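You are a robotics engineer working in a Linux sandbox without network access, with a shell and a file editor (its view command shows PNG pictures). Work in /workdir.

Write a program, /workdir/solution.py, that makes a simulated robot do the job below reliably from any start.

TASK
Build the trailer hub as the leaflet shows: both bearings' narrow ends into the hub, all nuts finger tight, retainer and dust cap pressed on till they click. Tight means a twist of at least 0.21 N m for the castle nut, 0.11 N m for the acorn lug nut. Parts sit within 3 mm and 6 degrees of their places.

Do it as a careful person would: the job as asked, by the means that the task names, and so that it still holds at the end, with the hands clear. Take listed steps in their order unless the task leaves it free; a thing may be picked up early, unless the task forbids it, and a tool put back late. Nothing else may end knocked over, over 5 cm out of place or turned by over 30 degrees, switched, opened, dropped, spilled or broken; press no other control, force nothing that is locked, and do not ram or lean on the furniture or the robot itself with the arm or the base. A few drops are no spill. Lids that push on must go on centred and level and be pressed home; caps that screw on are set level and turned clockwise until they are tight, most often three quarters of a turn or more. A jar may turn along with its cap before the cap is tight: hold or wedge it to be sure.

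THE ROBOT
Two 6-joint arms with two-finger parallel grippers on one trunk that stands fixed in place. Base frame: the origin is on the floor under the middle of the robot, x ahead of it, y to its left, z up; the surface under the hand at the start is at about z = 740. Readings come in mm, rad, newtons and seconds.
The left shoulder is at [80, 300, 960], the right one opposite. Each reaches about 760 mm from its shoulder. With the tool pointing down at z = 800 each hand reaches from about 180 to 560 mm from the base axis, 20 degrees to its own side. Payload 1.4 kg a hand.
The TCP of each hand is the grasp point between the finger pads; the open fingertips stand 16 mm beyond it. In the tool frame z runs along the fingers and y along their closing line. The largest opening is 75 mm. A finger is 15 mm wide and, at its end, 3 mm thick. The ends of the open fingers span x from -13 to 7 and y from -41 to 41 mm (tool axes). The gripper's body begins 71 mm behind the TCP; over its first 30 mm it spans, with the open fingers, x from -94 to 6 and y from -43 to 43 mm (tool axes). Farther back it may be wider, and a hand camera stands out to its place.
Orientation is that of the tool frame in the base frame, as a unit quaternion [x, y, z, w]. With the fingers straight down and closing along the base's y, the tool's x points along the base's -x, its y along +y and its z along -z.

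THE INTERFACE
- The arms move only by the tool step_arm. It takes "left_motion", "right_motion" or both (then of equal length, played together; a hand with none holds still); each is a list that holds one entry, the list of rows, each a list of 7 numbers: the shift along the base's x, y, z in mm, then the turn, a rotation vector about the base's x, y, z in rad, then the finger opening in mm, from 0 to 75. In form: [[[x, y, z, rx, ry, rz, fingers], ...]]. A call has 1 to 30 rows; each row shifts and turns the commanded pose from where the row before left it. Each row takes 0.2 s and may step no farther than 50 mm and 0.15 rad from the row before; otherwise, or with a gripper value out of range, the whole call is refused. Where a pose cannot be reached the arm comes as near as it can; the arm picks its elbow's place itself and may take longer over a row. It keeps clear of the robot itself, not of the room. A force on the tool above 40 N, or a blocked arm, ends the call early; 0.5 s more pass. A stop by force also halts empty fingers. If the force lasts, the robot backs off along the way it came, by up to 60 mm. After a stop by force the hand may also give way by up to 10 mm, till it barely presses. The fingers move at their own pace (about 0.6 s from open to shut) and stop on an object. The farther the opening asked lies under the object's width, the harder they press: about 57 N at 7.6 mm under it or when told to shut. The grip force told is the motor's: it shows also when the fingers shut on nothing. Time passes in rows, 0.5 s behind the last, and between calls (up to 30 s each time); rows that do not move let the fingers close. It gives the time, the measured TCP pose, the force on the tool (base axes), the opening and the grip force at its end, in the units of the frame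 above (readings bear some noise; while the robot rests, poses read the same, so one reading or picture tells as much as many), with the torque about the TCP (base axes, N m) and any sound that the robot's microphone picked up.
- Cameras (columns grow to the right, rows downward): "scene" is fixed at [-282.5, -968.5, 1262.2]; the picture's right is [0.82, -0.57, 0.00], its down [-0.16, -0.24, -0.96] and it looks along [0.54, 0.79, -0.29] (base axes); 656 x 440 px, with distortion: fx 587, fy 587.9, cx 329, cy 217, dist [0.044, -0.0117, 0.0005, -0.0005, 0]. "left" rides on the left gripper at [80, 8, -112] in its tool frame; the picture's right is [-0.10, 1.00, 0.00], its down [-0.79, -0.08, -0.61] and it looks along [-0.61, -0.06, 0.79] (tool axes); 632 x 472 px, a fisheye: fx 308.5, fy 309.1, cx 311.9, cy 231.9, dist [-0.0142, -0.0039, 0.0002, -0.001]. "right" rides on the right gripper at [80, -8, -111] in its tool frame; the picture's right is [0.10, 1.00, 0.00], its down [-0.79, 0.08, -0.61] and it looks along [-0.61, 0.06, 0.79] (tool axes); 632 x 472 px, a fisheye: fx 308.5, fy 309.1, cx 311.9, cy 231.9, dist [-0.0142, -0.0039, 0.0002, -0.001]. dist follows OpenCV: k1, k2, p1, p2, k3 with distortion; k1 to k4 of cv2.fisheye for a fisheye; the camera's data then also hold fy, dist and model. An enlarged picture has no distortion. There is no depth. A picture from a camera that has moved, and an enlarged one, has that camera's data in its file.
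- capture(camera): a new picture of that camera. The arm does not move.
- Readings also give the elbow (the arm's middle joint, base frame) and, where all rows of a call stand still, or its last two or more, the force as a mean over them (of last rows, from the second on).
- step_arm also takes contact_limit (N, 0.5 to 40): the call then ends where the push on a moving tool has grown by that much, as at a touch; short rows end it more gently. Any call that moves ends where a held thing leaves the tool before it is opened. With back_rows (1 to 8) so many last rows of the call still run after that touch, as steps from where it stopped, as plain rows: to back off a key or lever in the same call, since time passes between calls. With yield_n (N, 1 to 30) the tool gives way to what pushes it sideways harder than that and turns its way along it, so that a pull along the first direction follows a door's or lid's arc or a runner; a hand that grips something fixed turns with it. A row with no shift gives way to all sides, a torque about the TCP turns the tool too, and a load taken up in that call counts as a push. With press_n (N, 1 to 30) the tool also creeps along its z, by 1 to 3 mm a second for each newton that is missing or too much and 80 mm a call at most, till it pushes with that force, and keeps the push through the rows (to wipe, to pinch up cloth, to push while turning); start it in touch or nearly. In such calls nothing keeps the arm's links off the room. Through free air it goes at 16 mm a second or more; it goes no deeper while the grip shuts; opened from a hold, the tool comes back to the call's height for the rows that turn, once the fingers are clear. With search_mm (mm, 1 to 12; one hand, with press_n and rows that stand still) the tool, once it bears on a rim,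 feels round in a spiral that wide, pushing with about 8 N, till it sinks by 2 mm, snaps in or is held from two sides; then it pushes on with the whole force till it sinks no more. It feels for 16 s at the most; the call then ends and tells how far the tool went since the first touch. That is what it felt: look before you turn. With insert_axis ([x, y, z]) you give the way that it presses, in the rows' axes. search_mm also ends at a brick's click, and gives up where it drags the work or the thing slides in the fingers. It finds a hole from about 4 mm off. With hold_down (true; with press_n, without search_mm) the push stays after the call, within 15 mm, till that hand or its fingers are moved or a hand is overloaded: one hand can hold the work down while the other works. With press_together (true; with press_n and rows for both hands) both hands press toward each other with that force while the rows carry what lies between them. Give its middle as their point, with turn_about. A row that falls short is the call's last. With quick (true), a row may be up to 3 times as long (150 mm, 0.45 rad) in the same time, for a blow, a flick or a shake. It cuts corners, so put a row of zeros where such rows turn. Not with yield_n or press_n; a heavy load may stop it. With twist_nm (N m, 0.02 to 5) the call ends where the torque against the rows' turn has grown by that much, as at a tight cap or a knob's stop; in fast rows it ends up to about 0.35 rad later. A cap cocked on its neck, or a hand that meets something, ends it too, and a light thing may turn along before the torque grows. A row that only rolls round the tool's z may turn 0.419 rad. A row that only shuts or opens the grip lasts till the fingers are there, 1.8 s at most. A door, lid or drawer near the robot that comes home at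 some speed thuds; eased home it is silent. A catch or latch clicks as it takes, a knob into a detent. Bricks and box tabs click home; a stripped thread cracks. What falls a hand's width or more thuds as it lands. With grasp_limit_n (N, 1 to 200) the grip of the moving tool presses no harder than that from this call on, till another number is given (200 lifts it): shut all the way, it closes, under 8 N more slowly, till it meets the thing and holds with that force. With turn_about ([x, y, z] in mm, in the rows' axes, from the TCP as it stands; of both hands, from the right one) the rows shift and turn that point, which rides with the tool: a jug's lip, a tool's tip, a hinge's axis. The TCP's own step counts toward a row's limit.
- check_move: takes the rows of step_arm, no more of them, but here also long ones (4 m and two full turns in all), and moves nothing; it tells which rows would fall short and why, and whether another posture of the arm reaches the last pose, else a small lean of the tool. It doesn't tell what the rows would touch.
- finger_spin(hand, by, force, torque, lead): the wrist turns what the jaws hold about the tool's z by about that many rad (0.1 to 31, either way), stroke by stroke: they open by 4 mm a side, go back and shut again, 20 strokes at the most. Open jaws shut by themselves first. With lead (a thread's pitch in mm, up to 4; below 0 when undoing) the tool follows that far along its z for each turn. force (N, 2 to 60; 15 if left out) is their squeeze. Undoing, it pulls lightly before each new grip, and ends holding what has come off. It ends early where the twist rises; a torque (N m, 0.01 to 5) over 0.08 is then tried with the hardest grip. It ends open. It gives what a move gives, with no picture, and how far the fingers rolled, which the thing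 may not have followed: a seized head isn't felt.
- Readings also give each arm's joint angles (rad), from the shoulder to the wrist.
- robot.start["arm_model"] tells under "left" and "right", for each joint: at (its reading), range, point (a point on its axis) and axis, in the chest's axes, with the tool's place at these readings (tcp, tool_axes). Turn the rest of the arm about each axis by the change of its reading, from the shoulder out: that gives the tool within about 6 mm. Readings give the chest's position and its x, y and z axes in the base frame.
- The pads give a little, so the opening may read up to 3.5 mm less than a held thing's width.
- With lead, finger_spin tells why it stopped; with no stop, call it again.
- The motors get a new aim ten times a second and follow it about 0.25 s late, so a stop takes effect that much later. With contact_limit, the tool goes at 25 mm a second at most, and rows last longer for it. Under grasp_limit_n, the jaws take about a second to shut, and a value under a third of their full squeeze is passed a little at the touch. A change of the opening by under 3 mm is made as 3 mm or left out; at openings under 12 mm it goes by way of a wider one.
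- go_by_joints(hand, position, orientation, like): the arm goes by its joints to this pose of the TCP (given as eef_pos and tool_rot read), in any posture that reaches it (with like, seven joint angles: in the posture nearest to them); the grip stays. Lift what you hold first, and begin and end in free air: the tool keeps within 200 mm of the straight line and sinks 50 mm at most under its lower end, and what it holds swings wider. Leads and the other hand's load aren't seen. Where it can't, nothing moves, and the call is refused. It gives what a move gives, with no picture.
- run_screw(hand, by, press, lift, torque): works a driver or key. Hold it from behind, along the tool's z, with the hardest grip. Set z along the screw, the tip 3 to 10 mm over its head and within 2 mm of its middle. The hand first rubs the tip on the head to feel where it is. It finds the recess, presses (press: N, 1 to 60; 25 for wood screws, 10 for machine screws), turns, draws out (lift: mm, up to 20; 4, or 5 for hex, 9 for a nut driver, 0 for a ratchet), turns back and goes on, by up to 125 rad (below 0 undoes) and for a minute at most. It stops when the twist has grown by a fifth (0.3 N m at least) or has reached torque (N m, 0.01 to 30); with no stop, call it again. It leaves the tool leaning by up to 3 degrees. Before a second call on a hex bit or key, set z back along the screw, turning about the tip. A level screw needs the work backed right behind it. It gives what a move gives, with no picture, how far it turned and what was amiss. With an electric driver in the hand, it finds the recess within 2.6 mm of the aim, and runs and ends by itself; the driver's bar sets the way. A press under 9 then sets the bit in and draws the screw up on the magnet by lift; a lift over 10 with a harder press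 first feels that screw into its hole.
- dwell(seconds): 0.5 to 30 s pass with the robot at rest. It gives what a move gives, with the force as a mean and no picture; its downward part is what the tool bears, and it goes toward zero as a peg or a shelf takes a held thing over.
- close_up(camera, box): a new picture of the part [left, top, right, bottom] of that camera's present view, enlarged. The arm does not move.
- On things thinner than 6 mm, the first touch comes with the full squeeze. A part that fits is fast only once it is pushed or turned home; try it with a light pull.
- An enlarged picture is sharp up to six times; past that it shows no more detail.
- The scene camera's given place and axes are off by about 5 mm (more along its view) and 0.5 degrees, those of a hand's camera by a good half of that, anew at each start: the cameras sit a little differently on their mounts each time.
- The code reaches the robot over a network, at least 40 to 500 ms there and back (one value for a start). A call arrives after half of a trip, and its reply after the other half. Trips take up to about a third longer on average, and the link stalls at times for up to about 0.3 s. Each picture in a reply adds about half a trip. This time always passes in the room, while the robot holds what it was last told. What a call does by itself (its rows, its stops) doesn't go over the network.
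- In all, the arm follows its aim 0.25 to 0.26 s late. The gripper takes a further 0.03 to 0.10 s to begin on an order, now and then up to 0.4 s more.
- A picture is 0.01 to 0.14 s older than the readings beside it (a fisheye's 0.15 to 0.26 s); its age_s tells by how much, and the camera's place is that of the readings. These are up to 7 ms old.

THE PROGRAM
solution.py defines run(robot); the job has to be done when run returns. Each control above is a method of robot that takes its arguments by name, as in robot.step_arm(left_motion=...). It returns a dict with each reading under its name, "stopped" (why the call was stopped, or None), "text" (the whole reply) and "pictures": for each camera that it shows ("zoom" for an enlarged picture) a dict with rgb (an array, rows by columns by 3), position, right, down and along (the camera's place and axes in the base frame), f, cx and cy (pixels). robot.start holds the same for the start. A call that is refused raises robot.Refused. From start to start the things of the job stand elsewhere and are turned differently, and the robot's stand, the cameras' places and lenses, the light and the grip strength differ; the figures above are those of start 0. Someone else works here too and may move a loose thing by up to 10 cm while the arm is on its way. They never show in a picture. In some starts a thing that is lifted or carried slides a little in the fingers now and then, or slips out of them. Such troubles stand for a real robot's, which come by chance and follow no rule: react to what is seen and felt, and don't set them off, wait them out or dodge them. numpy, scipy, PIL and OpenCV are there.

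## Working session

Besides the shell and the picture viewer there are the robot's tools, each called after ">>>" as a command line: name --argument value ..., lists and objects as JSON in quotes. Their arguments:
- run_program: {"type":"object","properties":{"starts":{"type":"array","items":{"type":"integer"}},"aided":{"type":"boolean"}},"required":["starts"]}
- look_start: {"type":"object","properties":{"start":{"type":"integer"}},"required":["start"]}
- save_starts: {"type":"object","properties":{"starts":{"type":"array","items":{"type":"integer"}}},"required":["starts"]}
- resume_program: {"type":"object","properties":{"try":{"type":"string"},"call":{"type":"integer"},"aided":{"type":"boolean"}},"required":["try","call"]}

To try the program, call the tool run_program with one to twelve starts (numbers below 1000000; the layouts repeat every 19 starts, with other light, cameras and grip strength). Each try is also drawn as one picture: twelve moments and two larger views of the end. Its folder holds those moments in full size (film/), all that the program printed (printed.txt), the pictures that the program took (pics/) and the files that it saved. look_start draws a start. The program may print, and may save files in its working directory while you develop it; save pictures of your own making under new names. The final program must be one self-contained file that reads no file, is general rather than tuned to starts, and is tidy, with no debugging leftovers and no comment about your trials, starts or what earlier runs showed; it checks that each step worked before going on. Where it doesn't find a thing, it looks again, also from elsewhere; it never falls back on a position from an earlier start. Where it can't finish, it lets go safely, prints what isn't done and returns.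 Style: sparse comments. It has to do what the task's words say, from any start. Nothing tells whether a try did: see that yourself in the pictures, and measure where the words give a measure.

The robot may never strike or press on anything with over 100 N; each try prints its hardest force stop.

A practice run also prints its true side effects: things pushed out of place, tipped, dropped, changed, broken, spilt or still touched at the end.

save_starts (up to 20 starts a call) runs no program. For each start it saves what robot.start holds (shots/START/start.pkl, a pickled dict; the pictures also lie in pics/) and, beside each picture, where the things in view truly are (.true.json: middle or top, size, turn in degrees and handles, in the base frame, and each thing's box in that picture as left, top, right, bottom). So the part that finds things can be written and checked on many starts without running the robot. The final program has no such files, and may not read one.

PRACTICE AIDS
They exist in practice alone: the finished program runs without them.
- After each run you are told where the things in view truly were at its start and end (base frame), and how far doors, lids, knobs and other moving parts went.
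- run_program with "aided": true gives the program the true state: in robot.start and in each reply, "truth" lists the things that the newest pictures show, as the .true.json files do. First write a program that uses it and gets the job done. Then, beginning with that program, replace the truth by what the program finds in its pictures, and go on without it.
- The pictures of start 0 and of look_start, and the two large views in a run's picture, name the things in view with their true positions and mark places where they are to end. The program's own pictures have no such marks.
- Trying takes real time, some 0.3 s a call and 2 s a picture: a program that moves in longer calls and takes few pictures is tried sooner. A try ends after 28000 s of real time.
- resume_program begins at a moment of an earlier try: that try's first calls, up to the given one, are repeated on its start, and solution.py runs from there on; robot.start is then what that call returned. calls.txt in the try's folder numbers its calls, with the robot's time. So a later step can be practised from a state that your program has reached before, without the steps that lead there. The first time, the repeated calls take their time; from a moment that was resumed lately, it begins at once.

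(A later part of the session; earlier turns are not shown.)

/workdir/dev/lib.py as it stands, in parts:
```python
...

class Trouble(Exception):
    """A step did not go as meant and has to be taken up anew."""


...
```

>>> run_program --starts '[95,96,99,101,102,104,107,108,109,110,111,112]' --aided true

```text
start 95: the program ran to its end; ended at 2180 s after 1193 calls; force stops 0; side effects: none; picture: runs/056_start95/film.png
truly, at the start (base frame, mm): hub grease seal middle [276.0, -129.0, 745.0], turned -108.0 degrees; tapered hub bearing middle [454.0, -177.0, 757.0], turned -34.0 degrees; alloy wheel hub middle [389.0, 363.0, 777.0], turned 4.0 degrees; tapered hub bearing middle [350.0, -230.0, 757.0], turned -90.0 degrees; spindle washer middle [435.0, -240.0, 759.0], turned -90.0 degrees; castle nut middle [515.0, 171.0, 754.0], turned -21.0 degrees; nut retainer middle [519.0, 88.0, 754.0], turned 88.0 degrees; hub dust cap middle [280.0, 187.0, 758.0], turned -99.0 degrees; acorn lug nut middle [585.0, -192.0, 750.0], turned -145.0 degrees; acorn lug nut middle [582.0, -135.0, 750.0], turned 133.0 degrees; acorn lug nut middle [406.0, -10.0, 752.0], turned 123.0 degrees; acorn lug nut middle [369.0, -117.0, 760.0], turned 5.0 degrees; acorn lug nut middle [488.0, -303.0, 750.0], turned 100.0 degrees; hub parts board middle [425.0, -155.0, 749.0], turned -90.0 degrees; leaflet middle [753.0, 110.0, 873.0], turned -104.0 degrees
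truly, at the end (base frame, mm): alloy wheel hub middle [450.0, 100.0, 834.0], turned -5.0 degrees; hub dust cap middle [450.0, 100.0, 885.0], turned -88.0 degrees; acorn lug nut middle [397.0, 123.0, 872.0], turned -163.0 degrees; acorn lug nut middle [505.0, 113.0, 866.0], turned -19.0 degrees; acorn lug nut middle [412.0, 58.0, 866.0], turned 129.0 degrees; acorn lug nut middle [455.0, 157.0, 866.0], turned 160.0 degrees; acorn lug nut middle [488.0, -303.0, 750.0], turned 100.0 degrees; hub parts board middle [425.0, -155.0, 749.0], turned -90.0 degrees; leaflet middle [753.0, 110.0, 873.0], turned -104.0 degrees
END Abort('wall') 11 troubles 5 min 185

start 96: the program ran to its end; ended at 2233 s after 1309 calls; force stops 0; side effects: wj lug is still touched; picture: runs/056_start96/film.png
truly, at the start (base frame, mm): hub grease seal middle [620.0, -264.0, 751.0], turned -6.0 degrees; tapered hub bearing middle [619.0, 162.0, 747.0], turned -76.0 degrees; alloy wheel hub middle [520.0, 395.0, 777.0], turned 10.0 degrees; tapered hub bearing middle [428.0, -222.0, 757.0], turned -80.0 degrees; spindle washer middle [514.0, -218.0, 759.0], turned -80.0 degrees; castle nut middle [396.0, 245.0, 748.0], turned -160.0 degrees; nut retainer middle [336.0, 168.0, 747.0], turned -77.0 degrees; hub dust cap middle [359.0, 431.0, 758.0], turned -142.0 degrees; acorn lug nut middle [609.0, 16.0, 750.0], turned -82.0 degrees; acorn lug nut middle [299.0, -101.0, 750.0], turned -171.0 degrees; acorn lug nut middle [428.0, 178.0, 750.0], turned 2.0 degrees; acorn lug nut middle [335.0, 65.0, 750.0], turned 42.0 degrees; acorn lug nut middle [649.0, -147.0, 750.0], turned 145.0 degrees; hub parts board middle [490.0, -136.0, 749.0], turned -80.0 degrees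; leaflet middle [787.0, 252.0, 873.0], turned -89.0 degrees
truly, at the end (base frame, mm): alloy wheel hub middle [500.0, 150.0, 834.0], turned -17.0 degrees; hub dust cap middle [500.0, 150.0, 885.0], turned 146.0 degrees; acorn lug nut middle [454.0, 116.0, 866.0], turned 92.0 degrees; acorn lug nut middle [516.0, 205.0, 866.0], turned -32.0 degrees; acorn lug nut middle [557.0, 152.0, 866.0], turned -82.0 degrees; acorn lug nut middle [453.0, 183.0, 866.0], turned 109.0 degrees; acorn lug nut middle [649.0, -147.0, 750.0], turned 145.0 degrees; leaflet middle [787.0, 252.0, 873.0], turned -89.0 degrees; hub parts board middle [489.0, -134.0, 749.0], turned -81.0 degrees
END Abort('wall') 11 troubles 10 min 185

start 99: the program ran to its end; ended at 2210 s after 1042 calls; force stops 0; side effects: wj lug is still touched; picture: runs/056_start99/film.png
truly, at the start (base frame, mm): hub grease seal middle [492.0, 410.0, 745.0], turned -16.0 degrees; tapered hub bearing middle [665.0, 105.0, 747.0], turned -19.0 degrees; alloy wheel hub middle [343.0, 332.0, 777.0], turned 146.0 degrees; tapered hub bearing middle [400.0, -30.0, 757.0], turned -90.0 degrees; spindle washer middle [485.0, -40.0, 759.0], turned -90.0 degrees; castle nut middle [620.0, 225.0, 748.0], turned -116.0 degrees; nut retainer middle [591.0, 394.0, 747.0], turned -9.0 degrees; hub dust cap middle [368.0, 572.0, 758.0], turned -128.0 degrees; acorn lug nut middle [375.0, 193.0, 750.0], turned 120.0 degrees; acorn lug nut middle [332.0, -52.0, 750.0], turned -107.0 degrees; acorn lug nut middle [634.0, 327.0, 750.0], turned -163.0 degrees; acorn lug nut middle [646.0, -22.0, 750.0], turned -101.0 degrees; acorn lug nut middle [506.0, 92.0, 760.0], turned 5.0 degrees; hub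 parts board middle [475.0, 45.0, 749.0], turned -90.0 degrees; copper head gasket middle [380.0, -695.0, 755.0], turned -90.0 degrees; gasket rest middle [380.0, -695.0, 747.0], turned -90.0 degrees
truly, at the end (base frame, mm): alloy wheel hub middle [499.0, 301.0, 834.0], turned 165.0 degrees; hub dust cap middle [500.0, 300.0, 885.0], turned -164.0 degrees; acorn lug nut middle [375.0, 193.0, 750.0], turned 120.0 degrees; acorn lug nut middle [544.0, 337.0, 866.0], turned -44.0 degrees; acorn lug nut middle [479.0, 354.0, 866.0], turned 70.0 degrees; acorn lug nut middle [486.0, 245.0, 866.0], turned 150.0 degrees; acorn lug nut middle [443.0, 297.0, 867.0], turned -159.0 degrees; hub parts board middle [475.0, 45.0, 749.0], turned -90.0 degrees; leaflet middle [801.0, 399.0, 873.0], turned -91.0 degrees
END Abort('wall') 11 troubles 4 min 185

start 101: the program ran to its end; ended at 2055 s after 1108 calls; force stops 0; side effects: none; picture: runs/056_start101/film.png
truly, at the start (base frame, mm): hub grease seal middle [565.0, -181.0, 750.0], turned -1.0 degrees; tapered hub bearing middle [425.0, -31.0, 757.0], turned 97.0 degrees; alloy wheel hub middle [516.0, 407.0, 777.0], turned -84.0 degrees; tapered hub bearing middle [368.0, -85.0, 757.0], turned -104.0 degrees; spindle washer middle [448.0, -116.0, 759.0], turned -104.0 degrees; castle nut middle [309.0, 294.0, 748.0], turned 5.0 degrees; nut retainer middle [563.0, 272.0, 747.0], turned -95.0 degrees; hub dust cap middle [295.0, 384.0, 758.0], turned -32.0 degrees; acorn lug nut middle [380.0, 323.0, 755.0], turned -99.0 degrees; acorn lug nut middle [276.0, -135.0, 750.0], turned 104.0 degrees; acorn lug nut middle [574.0, -44.0, 759.0], turned -126.0 degrees; acorn lug nut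 middle [579.0, 209.0, 750.0], turned 30.0 degrees; acorn lug nut middle [572.0, 103.0, 750.0], turned -111.0 degrees; hub parts board middle [459.0, -31.0, 749.0], turned -104.0 degrees; leaflet middle [766.0, 227.0, 873.0], turned -95.0 degrees
truly, at the end (base frame, mm): alloy wheel hub middle [449.0, 250.0, 834.0], turned -137.0 degrees; hub dust cap middle [450.0, 251.0, 885.0], turned -96.0 degrees; acorn lug nut middle [394.0, 262.0, 866.0], turned 9.0 degrees; acorn lug nut middle [502.0, 275.0, 866.0], turned 11.0 degrees; acorn lug nut middle [443.0, 308.0, 866.0], turned 14.0 degrees; acorn lug nut middle [422.0, 201.0, 866.0], turned 153.0 degrees; acorn lug nut middle [489.0, 209.0, 866.0], turned 27.0 degrees
DONE troubles 1 cpu 105

start 102: the program ran to its end; ended at 2194 s after 1204 calls; force stops 0; side effects: none; picture: runs/056_start102/film.png
truly, at the start (base frame, mm): hub grease seal middle [328.0, -123.0, 745.0], turned 7.0 degrees; tapered hub bearing middle [449.0, 101.0, 747.0], turned -31.0 degrees; alloy wheel hub middle [543.0, 440.0, 777.0], turned 35.0 degrees; tapered hub bearing middle [400.0, -130.0, 757.0], turned -90.0 degrees; spindle washer middle [485.0, -140.0, 759.0], turned -90.0 degrees; castle nut middle [317.0, 200.0, 748.0], turned -179.0 degrees; nut retainer middle [427.0, 219.0, 753.0], turned -138.0 degrees; hub dust cap middle [365.0, 492.0, 758.0], turned 164.0 degrees; acorn lug nut middle [601.0, 236.0, 750.0], turned -97.0 degrees; acorn lug nut middle [445.0, -44.0, 760.0], turned 170.0 degrees; acorn lug nut middle [515.0, 86.0, 750.0], turned 90.0 degrees; acorn lug nut middle [388.0, 154.0, 750.0], turned -117.0 degrees; acorn lug nut middle [481.0, -246.0, 750.0], turned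 158.0 degrees; hub parts board middle [475.0, -55.0, 749.0], turned -90.0 degrees; leaflet middle [791.0, 115.0, 873.0], turned -100.0 degrees
truly, at the end (base frame, mm): alloy wheel hub middle [501.0, 201.0, 834.0], turned 14.0 degrees; hub dust cap middle [500.0, 200.0, 886.0], turned -173.0 degrees; acorn lug nut middle [479.0, 147.0, 866.0], turned 139.0 degrees; acorn lug nut middle [548.0, 231.0, 866.0], turned 8.0 degrees; acorn lug nut middle [450.0, 39.0, 760.0], turned 140.0 degrees; acorn lug nut middle [486.0, 256.0, 866.0], turned 15.0 degrees; acorn lug nut middle [481.0, -246.0, 750.0], turned 158.0 degrees; hub parts board middle [475.0, -56.0, 749.0], turned -90.0 degrees; leaflet middle [791.0, 115.0, 873.0], turned -100.0 degrees
END Abort('wall') 10 troubles 8 min 185

start 104: the program ran to its end; ended at 685 s after 342 calls; force stops 0; side effects: none; picture: runs/056_start104/film.png
truly, at the start (base frame, mm): hub grease seal middle [484.0, -97.0, 755.0], turned 73.0 degrees; tapered hub bearing middle [360.0, 23.0, 747.0], turned 165.0 degrees; alloy wheel hub middle [570.0, 272.0, 777.0], turned -132.0 degrees; tapered hub bearing middle [457.0, -170.0, 757.0], turned -92.0 degrees; spindle washer middle [542.0, -182.0, 759.0], turned -92.0 degrees; castle nut middle [390.0, -290.0, 748.0], turned -36.0 degrees; nut retainer middle [679.0, -275.0, 747.0], turned -16.0 degrees; hub dust cap middle [372.0, 270.0, 758.0], turned -11.0 degrees; acorn lug nut middle [576.0, -55.0, 760.0], turned -17.0 degrees; acorn lug nut middle [675.0, 19.0, 750.0], turned -161.0 degrees; acorn lug nut middle [395.0, -133.0, 750.0], turned -35.0 degrees; acorn lug nut middle [345.0, -89.0, 750.0], turned -159.0 degrees; acorn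 lug nut middle [390.0, -209.0, 750.0], turned 67.0 degrees; hub parts board middle [534.0, -97.0, 749.0], turned -92.0 degrees
truly, at the end (base frame, mm): hub grease seal middle [685.0, -28.0, 745.0], turned -27.0 degrees; tapered hub bearing middle [360.0, 23.0, 747.0], turned 165.0 degrees; alloy wheel hub middle [570.0, 272.0, 777.0], turned -132.0 degrees; tapered hub bearing middle [457.0, -170.0, 757.0], turned -92.0 degrees; spindle washer middle [542.0, -182.0, 759.0], turned -92.0 degrees; castle nut middle [390.0, -290.0, 748.0], turned -36.0 degrees; nut retainer middle [679.0, -275.0, 747.0], turned -16.0 degrees; hub dust cap middle [372.0, 270.0, 758.0], turned -11.0 degrees; acorn lug nut middle [576.0, -55.0, 760.0], turned -17.0 degrees; acorn lug nut middle [675.0, 19.0, 750.0], turned -161.0 degrees; acorn lug nut middle [395.0, -133.0, 750.0], turned -35.0 degrees; acorn lug nut middle [345.0, -89.0, 750.0], turned -159.0 degrees; acorn lug nut middle [390.0, -209.0, 750.0], turned 67.0 degrees; hub parts board middle [534.0, -97.0, 749.0], turned -92.0 degrees; leaflet middle [844.0, 186.0, 873.0], turned -84.0 degrees
END Abort('trouble12') 0 troubles 12 min 39

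start 107: the program ran to its end; ended at 1685 s after 1069 calls; force stops 1, the hardest at 40 N; side effects: wj castle nut is still touched; picture: runs/056_start107/film.png
truly, at the start (base frame, mm): hub grease seal middle [327.0, -33.0, 745.0], turned 176.0 degrees; tapered hub bearing middle [437.0, 161.0, 756.0], turned 7.0 degrees; alloy wheel hub middle [521.0, 452.0, 777.0], turned -180.0 degrees; tapered hub bearing middle [441.0, -176.0, 757.0], turned -82.0 degrees; spindle washer middle [527.0, -175.0, 759.0], turned -82.0 degrees; castle nut middle [510.0, 340.0, 748.0], turned -118.0 degrees; nut retainer middle [345.0, 163.0, 747.0], turned -42.0 degrees; hub dust cap middle [340.0, 251.0, 758.0], turned 121.0 degrees; acorn lug nut middle [595.0, -62.0, 760.0], turned -146.0 degrees; acorn lug nut middle [444.0, -112.0, 760.0], turned 173.0 degrees; acorn lug nut middle [552.0, 56.0, 756.0], turned 8.0 degrees; acorn lug nut middle [503.0, 138.0, 760.0], turned -119.0 degrees; acorn lug nut middle [558.0, 202.0, 759.0], turned -65.0 degrees; hub parts board middle [506.0, -92.0, 749.0], turned -82.0 degrees; leaflet middle [782.0, 93.0, 873.0], turned -96.0 degrees
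truly, at the end (base frame, mm): alloy wheel hub middle [500.0, 201.0, 834.0], turned 143.0 degrees; tapered hub bearing middle [500.0, 200.0, 864.0], turned 77.0 degrees; spindle washer middle [500.0, 200.0, 872.0], turned 107.0 degrees; castle nut middle [500.0, 200.0, 882.0], turned 67.0 degrees; nut retainer middle [345.0, 163.0, 747.0], turned -42.0 degrees; hub dust cap middle [340.0, 251.0, 758.0], turned 121.0 degrees; acorn lug nut middle [595.0, -62.0, 760.0], turned -146.0 degrees; acorn lug nut middle [444.0, -112.0, 760.0], turned 173.0 degrees; acorn lug nut middle [552.0, 56.0, 756.0], turned 8.0 degrees; acorn lug nut middle [422.0, -3.0, 760.0], turned -116.0 degrees; acorn lug nut middle [403.0, 370.0, 750.0], turned -109.0 degrees; leaflet middle [782.0, 93.0, 873.0], turned -96.0 degrees; hub parts board middle [506.0, -92.0, 749.0], turned -82.0 degrees
END Abort('wall') 5 troubles 8 min 185

start 108: the program ran to its end; ended at 2098 s after 1234 calls; force stops 0; side effects: wj lug is still touched; picture: runs/056_start108/film.png
truly, at the start (base frame, mm): hub grease seal middle [319.0, -98.0, 755.0], turned 77.0 degrees; tapered hub bearing middle [319.0, 70.0, 747.0], turned 19.0 degrees; alloy wheel hub middle [444.0, 377.0, 777.0], turned -81.0 degrees; tapered hub bearing middle [350.0, -230.0, 757.0], turned -90.0 degrees; spindle washer middle [435.0, -240.0, 759.0], turned -90.0 degrees; castle nut middle [252.0, -121.0, 748.0], turned 132.0 degrees; nut retainer middle [584.0, -333.0, 747.0], turned -139.0 degrees; hub dust cap middle [268.0, 250.0, 758.0], turned -173.0 degrees; acorn lug nut middle [253.0, -204.0, 750.0], turned -37.0 degrees; acorn lug nut middle [478.0, 156.0, 760.0], turned -151.0 degrees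; acorn lug nut middle [284.0, -8.0, 750.0], turned 124.0 degrees; acorn lug nut middle [567.0, -44.0, 750.0], turned 93.0 degrees; acorn lug nut middle [575.0, -109.0, 750.0], turned -152.0 degrees; hub parts board middle [425.0, -155.0, 749.0], turned -90.0 degrees; leaflet middle [756.0, 85.0, 873.0], turned -79.0 degrees
truly, at the end (base frame, mm): alloy wheel hub middle [450.0, 98.0, 834.0], turned -65.0 degrees; hub dust cap middle [449.0, 99.0, 885.0], turned -133.0 degrees; acorn lug nut middle [421.0, 49.0, 866.0], turned -100.0 degrees; acorn lug nut middle [443.0, 156.0, 866.0], turned 170.0 degrees; acorn lug nut middle [393.0, 110.0, 866.0], turned 131.0 degrees; acorn lug nut middle [486.0, 57.0, 884.0], turned -161.0 degrees; acorn lug nut middle [501.0, 123.0, 866.0], turned 75.0 degrees; hub parts board middle [425.0, -155.0, 749.0], turned -90.0 degrees; leaflet middle [756.0, 85.0, 873.0], turned -79.0 degrees
END Abort('wall') 12 troubles 4 min 185

start 109: the program ran to its end; ended at 2121 s after 1139 calls; force stops 0; side effects: wj lug is still touched; picture: runs/056_start109/film.png
truly, at the start (base frame, mm): hub grease seal middle [584.0, -35.0, 745.0], turned 173.0 degrees; tapered hub bearing middle [304.0, 184.0, 747.0], turned -179.0 degrees; alloy wheel hub middle [506.0, 394.0, 777.0], turned 158.0 degrees; tapered hub bearing middle [350.0, -180.0, 757.0], turned -90.0 degrees; spindle washer middle [435.0, -190.0, 759.0], turned -90.0 degrees; castle nut middle [487.0, -283.0, 748.0], turned 48.0 degrees; nut retainer middle [270.0, 80.0, 747.0], turned -151.0 degrees; hub dust cap middle [326.0, 287.0, 758.0], turned 91.0 degrees; acorn lug nut middle [532.0, 134.0, 750.0], turned 79.0 degrees; acorn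 lug nut middle [569.0, 138.0, 750.0], turned -11.0 degrees; acorn lug nut middle [452.0, -46.0, 760.0], turned 85.0 degrees; acorn lug nut middle [371.0, 46.0, 750.0], turned -158.0 degrees; acorn lug nut middle [244.0, -203.0, 750.0], turned 114.0 degrees; hub parts board middle [425.0, -105.0, 749.0], turned -90.0 degrees; leaflet middle [761.0, 214.0, 873.0], turned -90.0 degrees
truly, at the end (base frame, mm): alloy wheel hub middle [449.0, 151.0, 834.0], turned 124.0 degrees; hub dust cap middle [450.0, 150.0, 885.0], turned 57.0 degrees; acorn lug nut middle [507.0, 148.0, 866.0], turned 88.0 degrees; acorn lug nut middle [405.0, 185.0, 866.0], turned -7.0 degrees; acorn lug nut middle [466.0, 95.0, 868.0], turned 113.0 degrees; acorn lug nut middle [469.0, 204.0, 866.0], turned 20.0 degrees; acorn lug nut middle [402.0, 118.0, 866.0], turned 136.0 degrees; hub parts board middle [425.0, -106.0, 749.0], turned -90.0 degrees; leaflet middle [761.0, 214.0, 873.0], turned -90.0 degrees
END Abort('wall') 12 troubles 0 min 185

start 110: the program ran to its end; ended at 2859 s after 1716 calls; force stops 0; side effects: none; picture: runs/056_start110/film.png
truly, at the start (base frame, mm): hub grease seal middle [581.0, 124.0, 745.0], turned 61.0 degrees; tapered hub bearing middle [312.0, -44.0, 757.0], turned -123.0 degrees; alloy wheel hub middle [485.0, 357.0, 777.0], turned 80.0 degrees; tapered hub bearing middle [350.0, -230.0, 757.0], turned -90.0 degrees; spindle washer middle [435.0, -240.0, 759.0], turned -90.0 degrees; castle nut middle [512.0, 18.0, 753.0], turned 31.0 degrees; nut retainer middle [336.0, -164.0, 757.0], turned 32.0 degrees; hub dust cap middle [309.0, 224.0, 758.0], turned -109.0 degrees; acorn lug nut middle [380.0,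 3.0, 750.0], turned 107.0 degrees; acorn lug nut middle [332.0, 88.0, 750.0], turned -55.0 degrees; acorn lug nut middle [584.0, -24.0, 750.0], turned -167.0 degrees; acorn lug nut middle [467.0, -322.0, 750.0], turned -138.0 degrees; acorn lug nut middle [278.0, -225.0, 750.0], turned 120.0 degrees; hub parts board middle [425.0, -155.0, 749.0], turned -90.0 degrees; leaflet middle [767.0, 77.0, 873.0], turned -80.0 degrees
truly, at the end (base frame, mm): hub grease seal middle [450.0, 100.0, 801.0], turned 41.0 degrees; tapered hub bearing middle [450.0, 100.0, 814.0], turned -107.0 degrees; alloy wheel hub middle [487.0, 364.0, 777.0], turned 81.0 degrees; tapered hub bearing middle [349.0, -233.0, 757.0], turned -89.0 degrees; spindle washer middle [434.0, -242.0, 759.0], turned -89.0 degrees; castle nut middle [464.0, 265.0, 748.0], turned 58.0 degrees; nut retainer middle [334.0, -167.0, 757.0], turned 33.0 degrees; hub dust cap middle [309.0, 224.0, 758.0], turned -109.0 degrees; acorn lug nut middle [380.0, 3.0, 750.0], turned 107.0 degrees; acorn lug nut middle [332.0, 88.0, 750.0], turned -55.0 degrees; acorn lug nut middle [584.0, -24.0, 750.0], turned -167.0 degrees; acorn lug nut middle [467.0, -322.0, 750.0], turned -138.0 degrees; acorn lug nut middle [278.0, -225.0, 750.0], turned 120.0 degrees; hub parts board middle [423.0, -157.0, 749.0], turned -89.0 degrees; leaflet middle [767.0, 77.0, 873.0], turned -80.0 degrees
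END Abort('wall') 2 troubles 4 min 185

start 111: the program ran to its end; ended at 2264 s after 1175 calls; force stops 0; side effects: none; picture: runs/056_start111/film.png
truly, at the start (base frame, mm): hub grease seal middle [351.0, -28.0, 754.0], turned -163.0 degrees; tapered hub bearing middle [329.0, -135.0, 747.0], turned 85.0 degrees; alloy wheel hub middle [389.0, 182.0, 777.0], turned -123.0 degrees; tapered hub bearing middle [400.0, -180.0, 757.0], turned -90.0 degrees; spindle washer middle [485.0, -190.0, 759.0], turned -90.0 degrees; castle nut middle [483.0, -272.0, 748.0], turned 169.0 degrees; nut retainer middle [553.0, -214.0, 757.0], turned -93.0 degrees; hub dust cap middle [514.0, 337.0, 758.0], turned 164.0 degrees; acorn lug nut middle [638.0, 32.0, 750.0], turned 22.0 degrees; acorn lug nut middle [621.0, -160.0, 750.0], turned 91.0 degrees; acorn lug nut middle [519.0, -52.0, 760.0], turned -65.0 degrees; acorn lug nut middle [442.0, -100.0, 760.0], turned -54.0 degrees; acorn lug nut middle [408.0, 11.0, 760.0], turned -80.0 degrees; hub parts board middle [475.0, -105.0, 749.0], turned -90.0 degrees; leaflet middle [781.0, 81.0, 873.0], turned -89.0 degrees
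truly, at the end (base frame, mm): alloy wheel hub middle [500.0, 150.0, 834.0], turned -123.0 degrees; hub dust cap middle [500.0, 150.0, 885.0], turned 143.0 degrees; acorn lug nut middle [443.0, 147.0, 866.0], turned 137.0 degrees; acorn lug nut middle [548.0, 120.0, 872.0], turned 53.0 degrees; acorn lug nut middle [486.0, 95.0, 866.0], turned 128.0 degrees; acorn lug nut middle [545.0, 187.0, 866.0], turned -24.0 degrees; acorn lug nut middle [480.0, 204.0, 866.0], turned -2.0 degrees; leaflet middle [781.0, 81.0, 873.0], turned -89.0 degrees; hub parts board middle [474.0, -107.0, 749.0], turned -90.0 degrees
END Abort('wall') 12 troubles 1 min 185

start 112: the program ran to its end; ended at 787 s after 421 calls; force stops 0; side effects: none; picture: runs/056_start112/film.png
truly, at the start (base frame, mm): hub grease seal middle [307.0, -19.0, 745.0], turned -37.0 degrees; tapered hub bearing middle [562.0, 115.0, 753.0], turned 150.0 degrees; alloy wheel hub middle [398.0, 406.0, 777.0], turned 104.0 degrees; tapered hub bearing middle [417.0, -163.0, 757.0], turned -91.0 degrees; spindle washer middle [502.0, -175.0, 759.0], turned -91.0 degrees; castle nut middle [585.0, 313.0, 748.0], turned -121.0 degrees; nut retainer middle [344.0, 128.0, 747.0], turned 96.0 degrees; hub dust cap middle [360.0, 237.0, 758.0], turned -31.0 degrees; acorn lug nut middle [555.0, -91.0, 760.0], turned -167.0 degrees; acorn lug nut middle [569.0, 192.0, 755.0], turned 85.0 degrees; acorn lug nut middle [618.0, 239.0, 750.0], turned -24.0 degrees; acorn lug nut middle [348.0, -99.0, 750.0], turned -97.0 degrees; acorn lug nut middle [539.0, -23.0, 760.0], turned 76.0 degrees; hub parts board middle [494.0, -90.0, 749.0], turned -91.0 degrees; leaflet middle [818.0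, 177.0, 873.0], turned -82.0 degrees
truly, at the end (base frame, mm): hub grease seal middle [500.0, 200.0, 801.0], turned -35.0 degrees; tapered hub bearing middle [500.0, 200.0, 814.0], turned 159.0 degrees; alloy wheel hub middle [398.0, 406.0, 777.0], turned 104.0 degrees; tapered hub bearing middle [417.0, -163.0, 757.0], turned -91.0 degrees; spindle washer middle [502.0, -175.0, 759.0], turned -91.0 degrees; castle nut middle [585.0, 313.0, 748.0], turned -121.0 degrees; nut retainer middle [344.0, 128.0, 747.0], turned 96.0 degrees; hub dust cap middle [360.0, 237.0, 758.0], turned -31.0 degrees; acorn lug nut middle [555.0, -91.0, 760.0], turned -167.0 degrees; acorn lug nut middle [571.0, 190.0, 754.0], turned 89.0 degrees; acorn lug nut middle [530.0, 432.0, 757.0], turned 29.0 degrees; acorn lug nut middle [348.0, -99.0, 750.0], turned -97.0 degrees; acorn lug nut middle [539.0, -23.0, 760.0], turned 76.0 degrees; leaflet middle [818.0, 177.0, 873.0], turned -82.0 degrees; hub parts board middle [494.0, -90.0, 749.0], turned -91.0 degrees
END Abort('trouble12') 2 troubles 12 min 44
```

```bash
cd /workdir; for d in runs/056_*; do echo "== $d $(grep WALL $d/log.txt | wc -l)"; grep TROUBLE $d/log.txt | grep -v import | sed "s/TROUBLE//; s/Trouble(//; s/'//g; s/\[recover/[REC/; s/\[fit, /[/" | cut -c1-150; done
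```

```text
== runs/056_start101 15
 342.5  inner bearing 0 Missing(cannot find the inner bearing) [fetch, take, see]
== runs/056_start102 21
 713.2  outer bearing 0 stopped in row 5 (left hand): the held thing left the tool; the commanded pose is now the measured one) [bring_on, travel, fol
 754.0  outer bearing 1 stopped in row 6 (left hand): the held thing left the tool; the commanded pose is now the measured one) [fetch, take, withdraw
 796.3  outer bearing 2 held badly) [bring_on]
 840.6  outer bearing 3 stopped in row 5 (left hand): the held thing left the tool; the commanded pose is now the measured one) [bring_on, travel, fol
 947.7  washer 0 the arm fell short) [fetch, take, make_way, travel, follow, send]
1024.6  castle nut 0 Missing(cannot find the castle nut) [fetch, take, see]
1877.7  lug nut 0 cannot get a grip on the lug nut) [screw, regrip]
1903.5  lug nut 1 Missing(cannot find the lug nut) [screw, regrip, see]
== runs/056_start104 13
 208.2  grease seal 0 stopped in row 2 (right hand): the held thing left the tool; the commanded pose is now the measured one) [fetch, shift, restage,
 257.1  grease seal 1 missed the grease seal) [fetch, take]
 305.5  grease seal 2 cannot make out the grease seal) [bring_on, align, feel]
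 562.3  grease seal 3 the grease seal sits askew) [judge]
 577.2  grease seal 4 stopped in row 10 (left hand): the held thing left the tool; the commanded pose is now the measured one) [fetch, take, withdraw,
 596.4  grease seal 5 Blocked(cannot get at the grease seal) [fetch, shift]
 616.4  grease seal 6 Blocked(cannot get at the grease seal) [fetch, shift]
 626.9  grease seal 7 Blocked(cannot get at the grease seal) [fetch, shift]
 637.2  grease seal 8 Blocked(cannot get at the grease seal) [fetch, shift]
 648.4  grease seal 9 Blocked(cannot get at the grease seal) [fetch, shift]
 658.8  grease seal 10 Blocked(cannot get at the grease seal) [fetch, shift]
 685.1  grease seal 11 Missing(cannot find the lug nut) [fetch, shift, restage, take, see]
== runs/056_start107 15
 549.7  hub 0 stopped in row 3 (left hand): the force on the tool passed its limit at 40 N (the readings are from after the stop); the commanded pose 
 578.1  hub 1 cannot make out the lug nut) [clear_round_spindle, shift, restage, take, feel]
 679.1  outer bearing 0 held badly) [bring_on]
 854.8  castle nut 0 stopped in row 5 (left hand): the held thing left the tool; the commanded pose is now the measured one) [bring_on, travel, follow
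1132.6  castle nut 1 the castle nut does not come tight) [screw]
1273.6  castle nut 2 the castle nut does not come tight) [screw]
1423.5  castle nut 3 the castle nut does not come tight) [screw]
1573.3  castle nut 4 the castle nut does not come tight) [screw]
== runs/056_start108 18
 506.8  washer 0 stopped in row 7 (left hand): the held thing left the tool; the commanded pose is now the measured one) [bring_on, travel, follow, se
1636.0  lug nut 0 cannot make out the lug nut) [bring_on, enter, feel]
1642.5  lug nut 1 stopped in row 7 (left hand): the held thing left the tool; the commanded pose is now the measured one) [bring_on, travel, follow, s
1944.7  lug nut 0 Missing(cannot find the lug nut) [judge]
== runs/056_start109 14
== runs/056_start110 8
1262.3  hub 0 cannot find the hub) [fetch, candidates]
1740.4  hub 1 cannot find the hub) [fetch, candidates]
2212.1  hub 2 cannot find the hub) [fetch, candidates]
2698.0  hub 3 cannot find the hub) [fetch, candidates]
== runs/056_start111 15
 982.0  lug nut 0 Missing(cannot find the lug nut) [fetch, take, see]
== runs/056_start112 15
 336.3  grease seal 0 the grease seal sits askew) [judge]
 356.3  grease seal 1 stopped in row 11 (left hand): the held thing left the tool; the commanded pose is now the measured one) [fetch, take, withdraw,
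 577.8  hub 0 Missing(cannot find the lug nut) [clear_round_spindle, shift, restage, take, see]
 599.3  hub 1 Missing(cannot find the lug nut) [clear_round_spindle, shift, restage, take, see]
 643.6  hub 2 "something is in the fingers way") [clear_round_spindle, shift, restage, take, close_in]
 658.2  hub 3 Missing(cannot find the lug nut) [clear_round_spindle, shift, restage, take, see]
 680.9  hub 4 Missing(cannot find the lug nut) [clear_round_spindle, shift, restage, take, see]
 702.6  hub 5 Missing(cannot find the lug nut) [clear_round_spindle, shift, restage, take, see]
 721.8  hub 6 Missing(cannot find the lug nut) [clear_round_spindle, shift, restage, take, see]
 742.5  hub 7 Missing(cannot find the lug nut) [clear_round_spindle, shift, restage, take, see]
 767.4  hub 8 Missing(cannot find the lug nut) [clear_round_spindle, shift, restage, take, see]
 786.8  hub 9 Missing(cannot find the lug nut) [clear_round_spindle, shift, restage, take, see]
== runs/056_start95 18
 620.9  washer 0 Missing(cannot find the washer) [fetch, take, see]
 704.8  castle nut 0 stopped in row 5 (left hand): the held thing left the tool; the commanded pose is now the measured one) [bring_on, travel, follow
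1353.1  lug nut 0 "something is in the fingers way") [fetch, shift, restage, take, close_in]
1399.1  lug nut 1 "something is in the fingers way") [fetch, shift, restage, take, close_in]
2024.1  lug nut 0 stopped in row 5 (right hand): the held thing left the tool; the commanded pose is now the measured one) [fetch, shift, restage, put
== runs/056_start96 23
 383.8  hub 0 "something is in the fingers way") [clear_round_spindle, shift, restage, take, close_in]
 414.5  hub 1 "something is in the fingers way") [clear_round_spindle, shift, restage, take, close_in]
 446.0  hub 2 "something is in the fingers way") [clear_round_spindle, shift, restage, take, close_in]
 478.3  hub 3 "something is in the fingers way") [clear_round_spindle, shift, restage, take, close_in]
 510.2  hub 4 "something is in the fingers way") [clear_round_spindle, shift, restage, take, close_in]
 563.9  hub 5 stopped in row 7 (left hand): the held thing left the tool; the commanded pose is now the measured one) [fetch, take, withdraw, line, fo
 844.9  castle nut 0 cannot make out the castle nut) [bring_on, enter, feel]
1936.7  lug nut 0 the lug nut sits askew) [judge]
2010.9  lug nut 1 Missing(cannot find the lug nut) [screw, regrip, see]
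2117.3  lug nut 2 stopped in row 12 (left hand): the arm was blocked; the commanded pose is now the measured one) [bring_on, travel, follow, send]
== runs/056_start99 17
1687.9  lug nut 0 the arm fell short) [screw, regrip, follow, send]
2158.7  lug nut 0 the arm fell short) [screw, regrip, settle, send]
2173.4  lug nut 1 the arm fell short) [screw, regrip, settle, send]
2187.8  lug nut 2 the arm fell short) [screw, regrip, settle, send]
```

```bash
cd /workdir; for s in 101 109 111; do grep -A1 "SAVED step\|SAVED surv" runs/056_start$s/log.txt | grep -v "^--" | paste - - | awk '{printf "%s:%d/%d/%dm  ", $3,$1,$6,$9/60}'; echo; ls runs/056_start$s/raw | wc -l; done
```

```text
surveyed:201/90/14m  step0:337/184/23m  step1:413/234/27m  step2:527/304/33m  step3:569/341/35m  step4:608/369/39m  step5:758/446/48m  step6:816/491/51m  step7:874/532/56m  step8:1069/627/82m  step9:1262/715/103m  step10:1490/816/125m  step11:1786/975/154m  step12:2050/1107/176m  
255
surveyed:209/92/15m  step0:316/162/23m  step1:370/205/26m  step2:461/260/32m  step3:510/301/35m  step4:552/330/38m  step5:751/434/50m  step6:813/479/54m  step7:891/533/63m  step8:1160/662/95m  step9:1437/809/125m  step10:1661/913/147m  step11:1890/1020/168m  
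245
surveyed:214/91/14m  step0:276/133/19m  step1:334/176/23m  step2:434/229/29m  step3:492/276/32m  step4:594/335/38m  step5:807/436/50m  step6:917/495/57m  step7:975/539/65m  step8:1190/632/89m  step9:1477/785/115m  step10:1745/912/143m  step11:2016/1038/167m  
246
```

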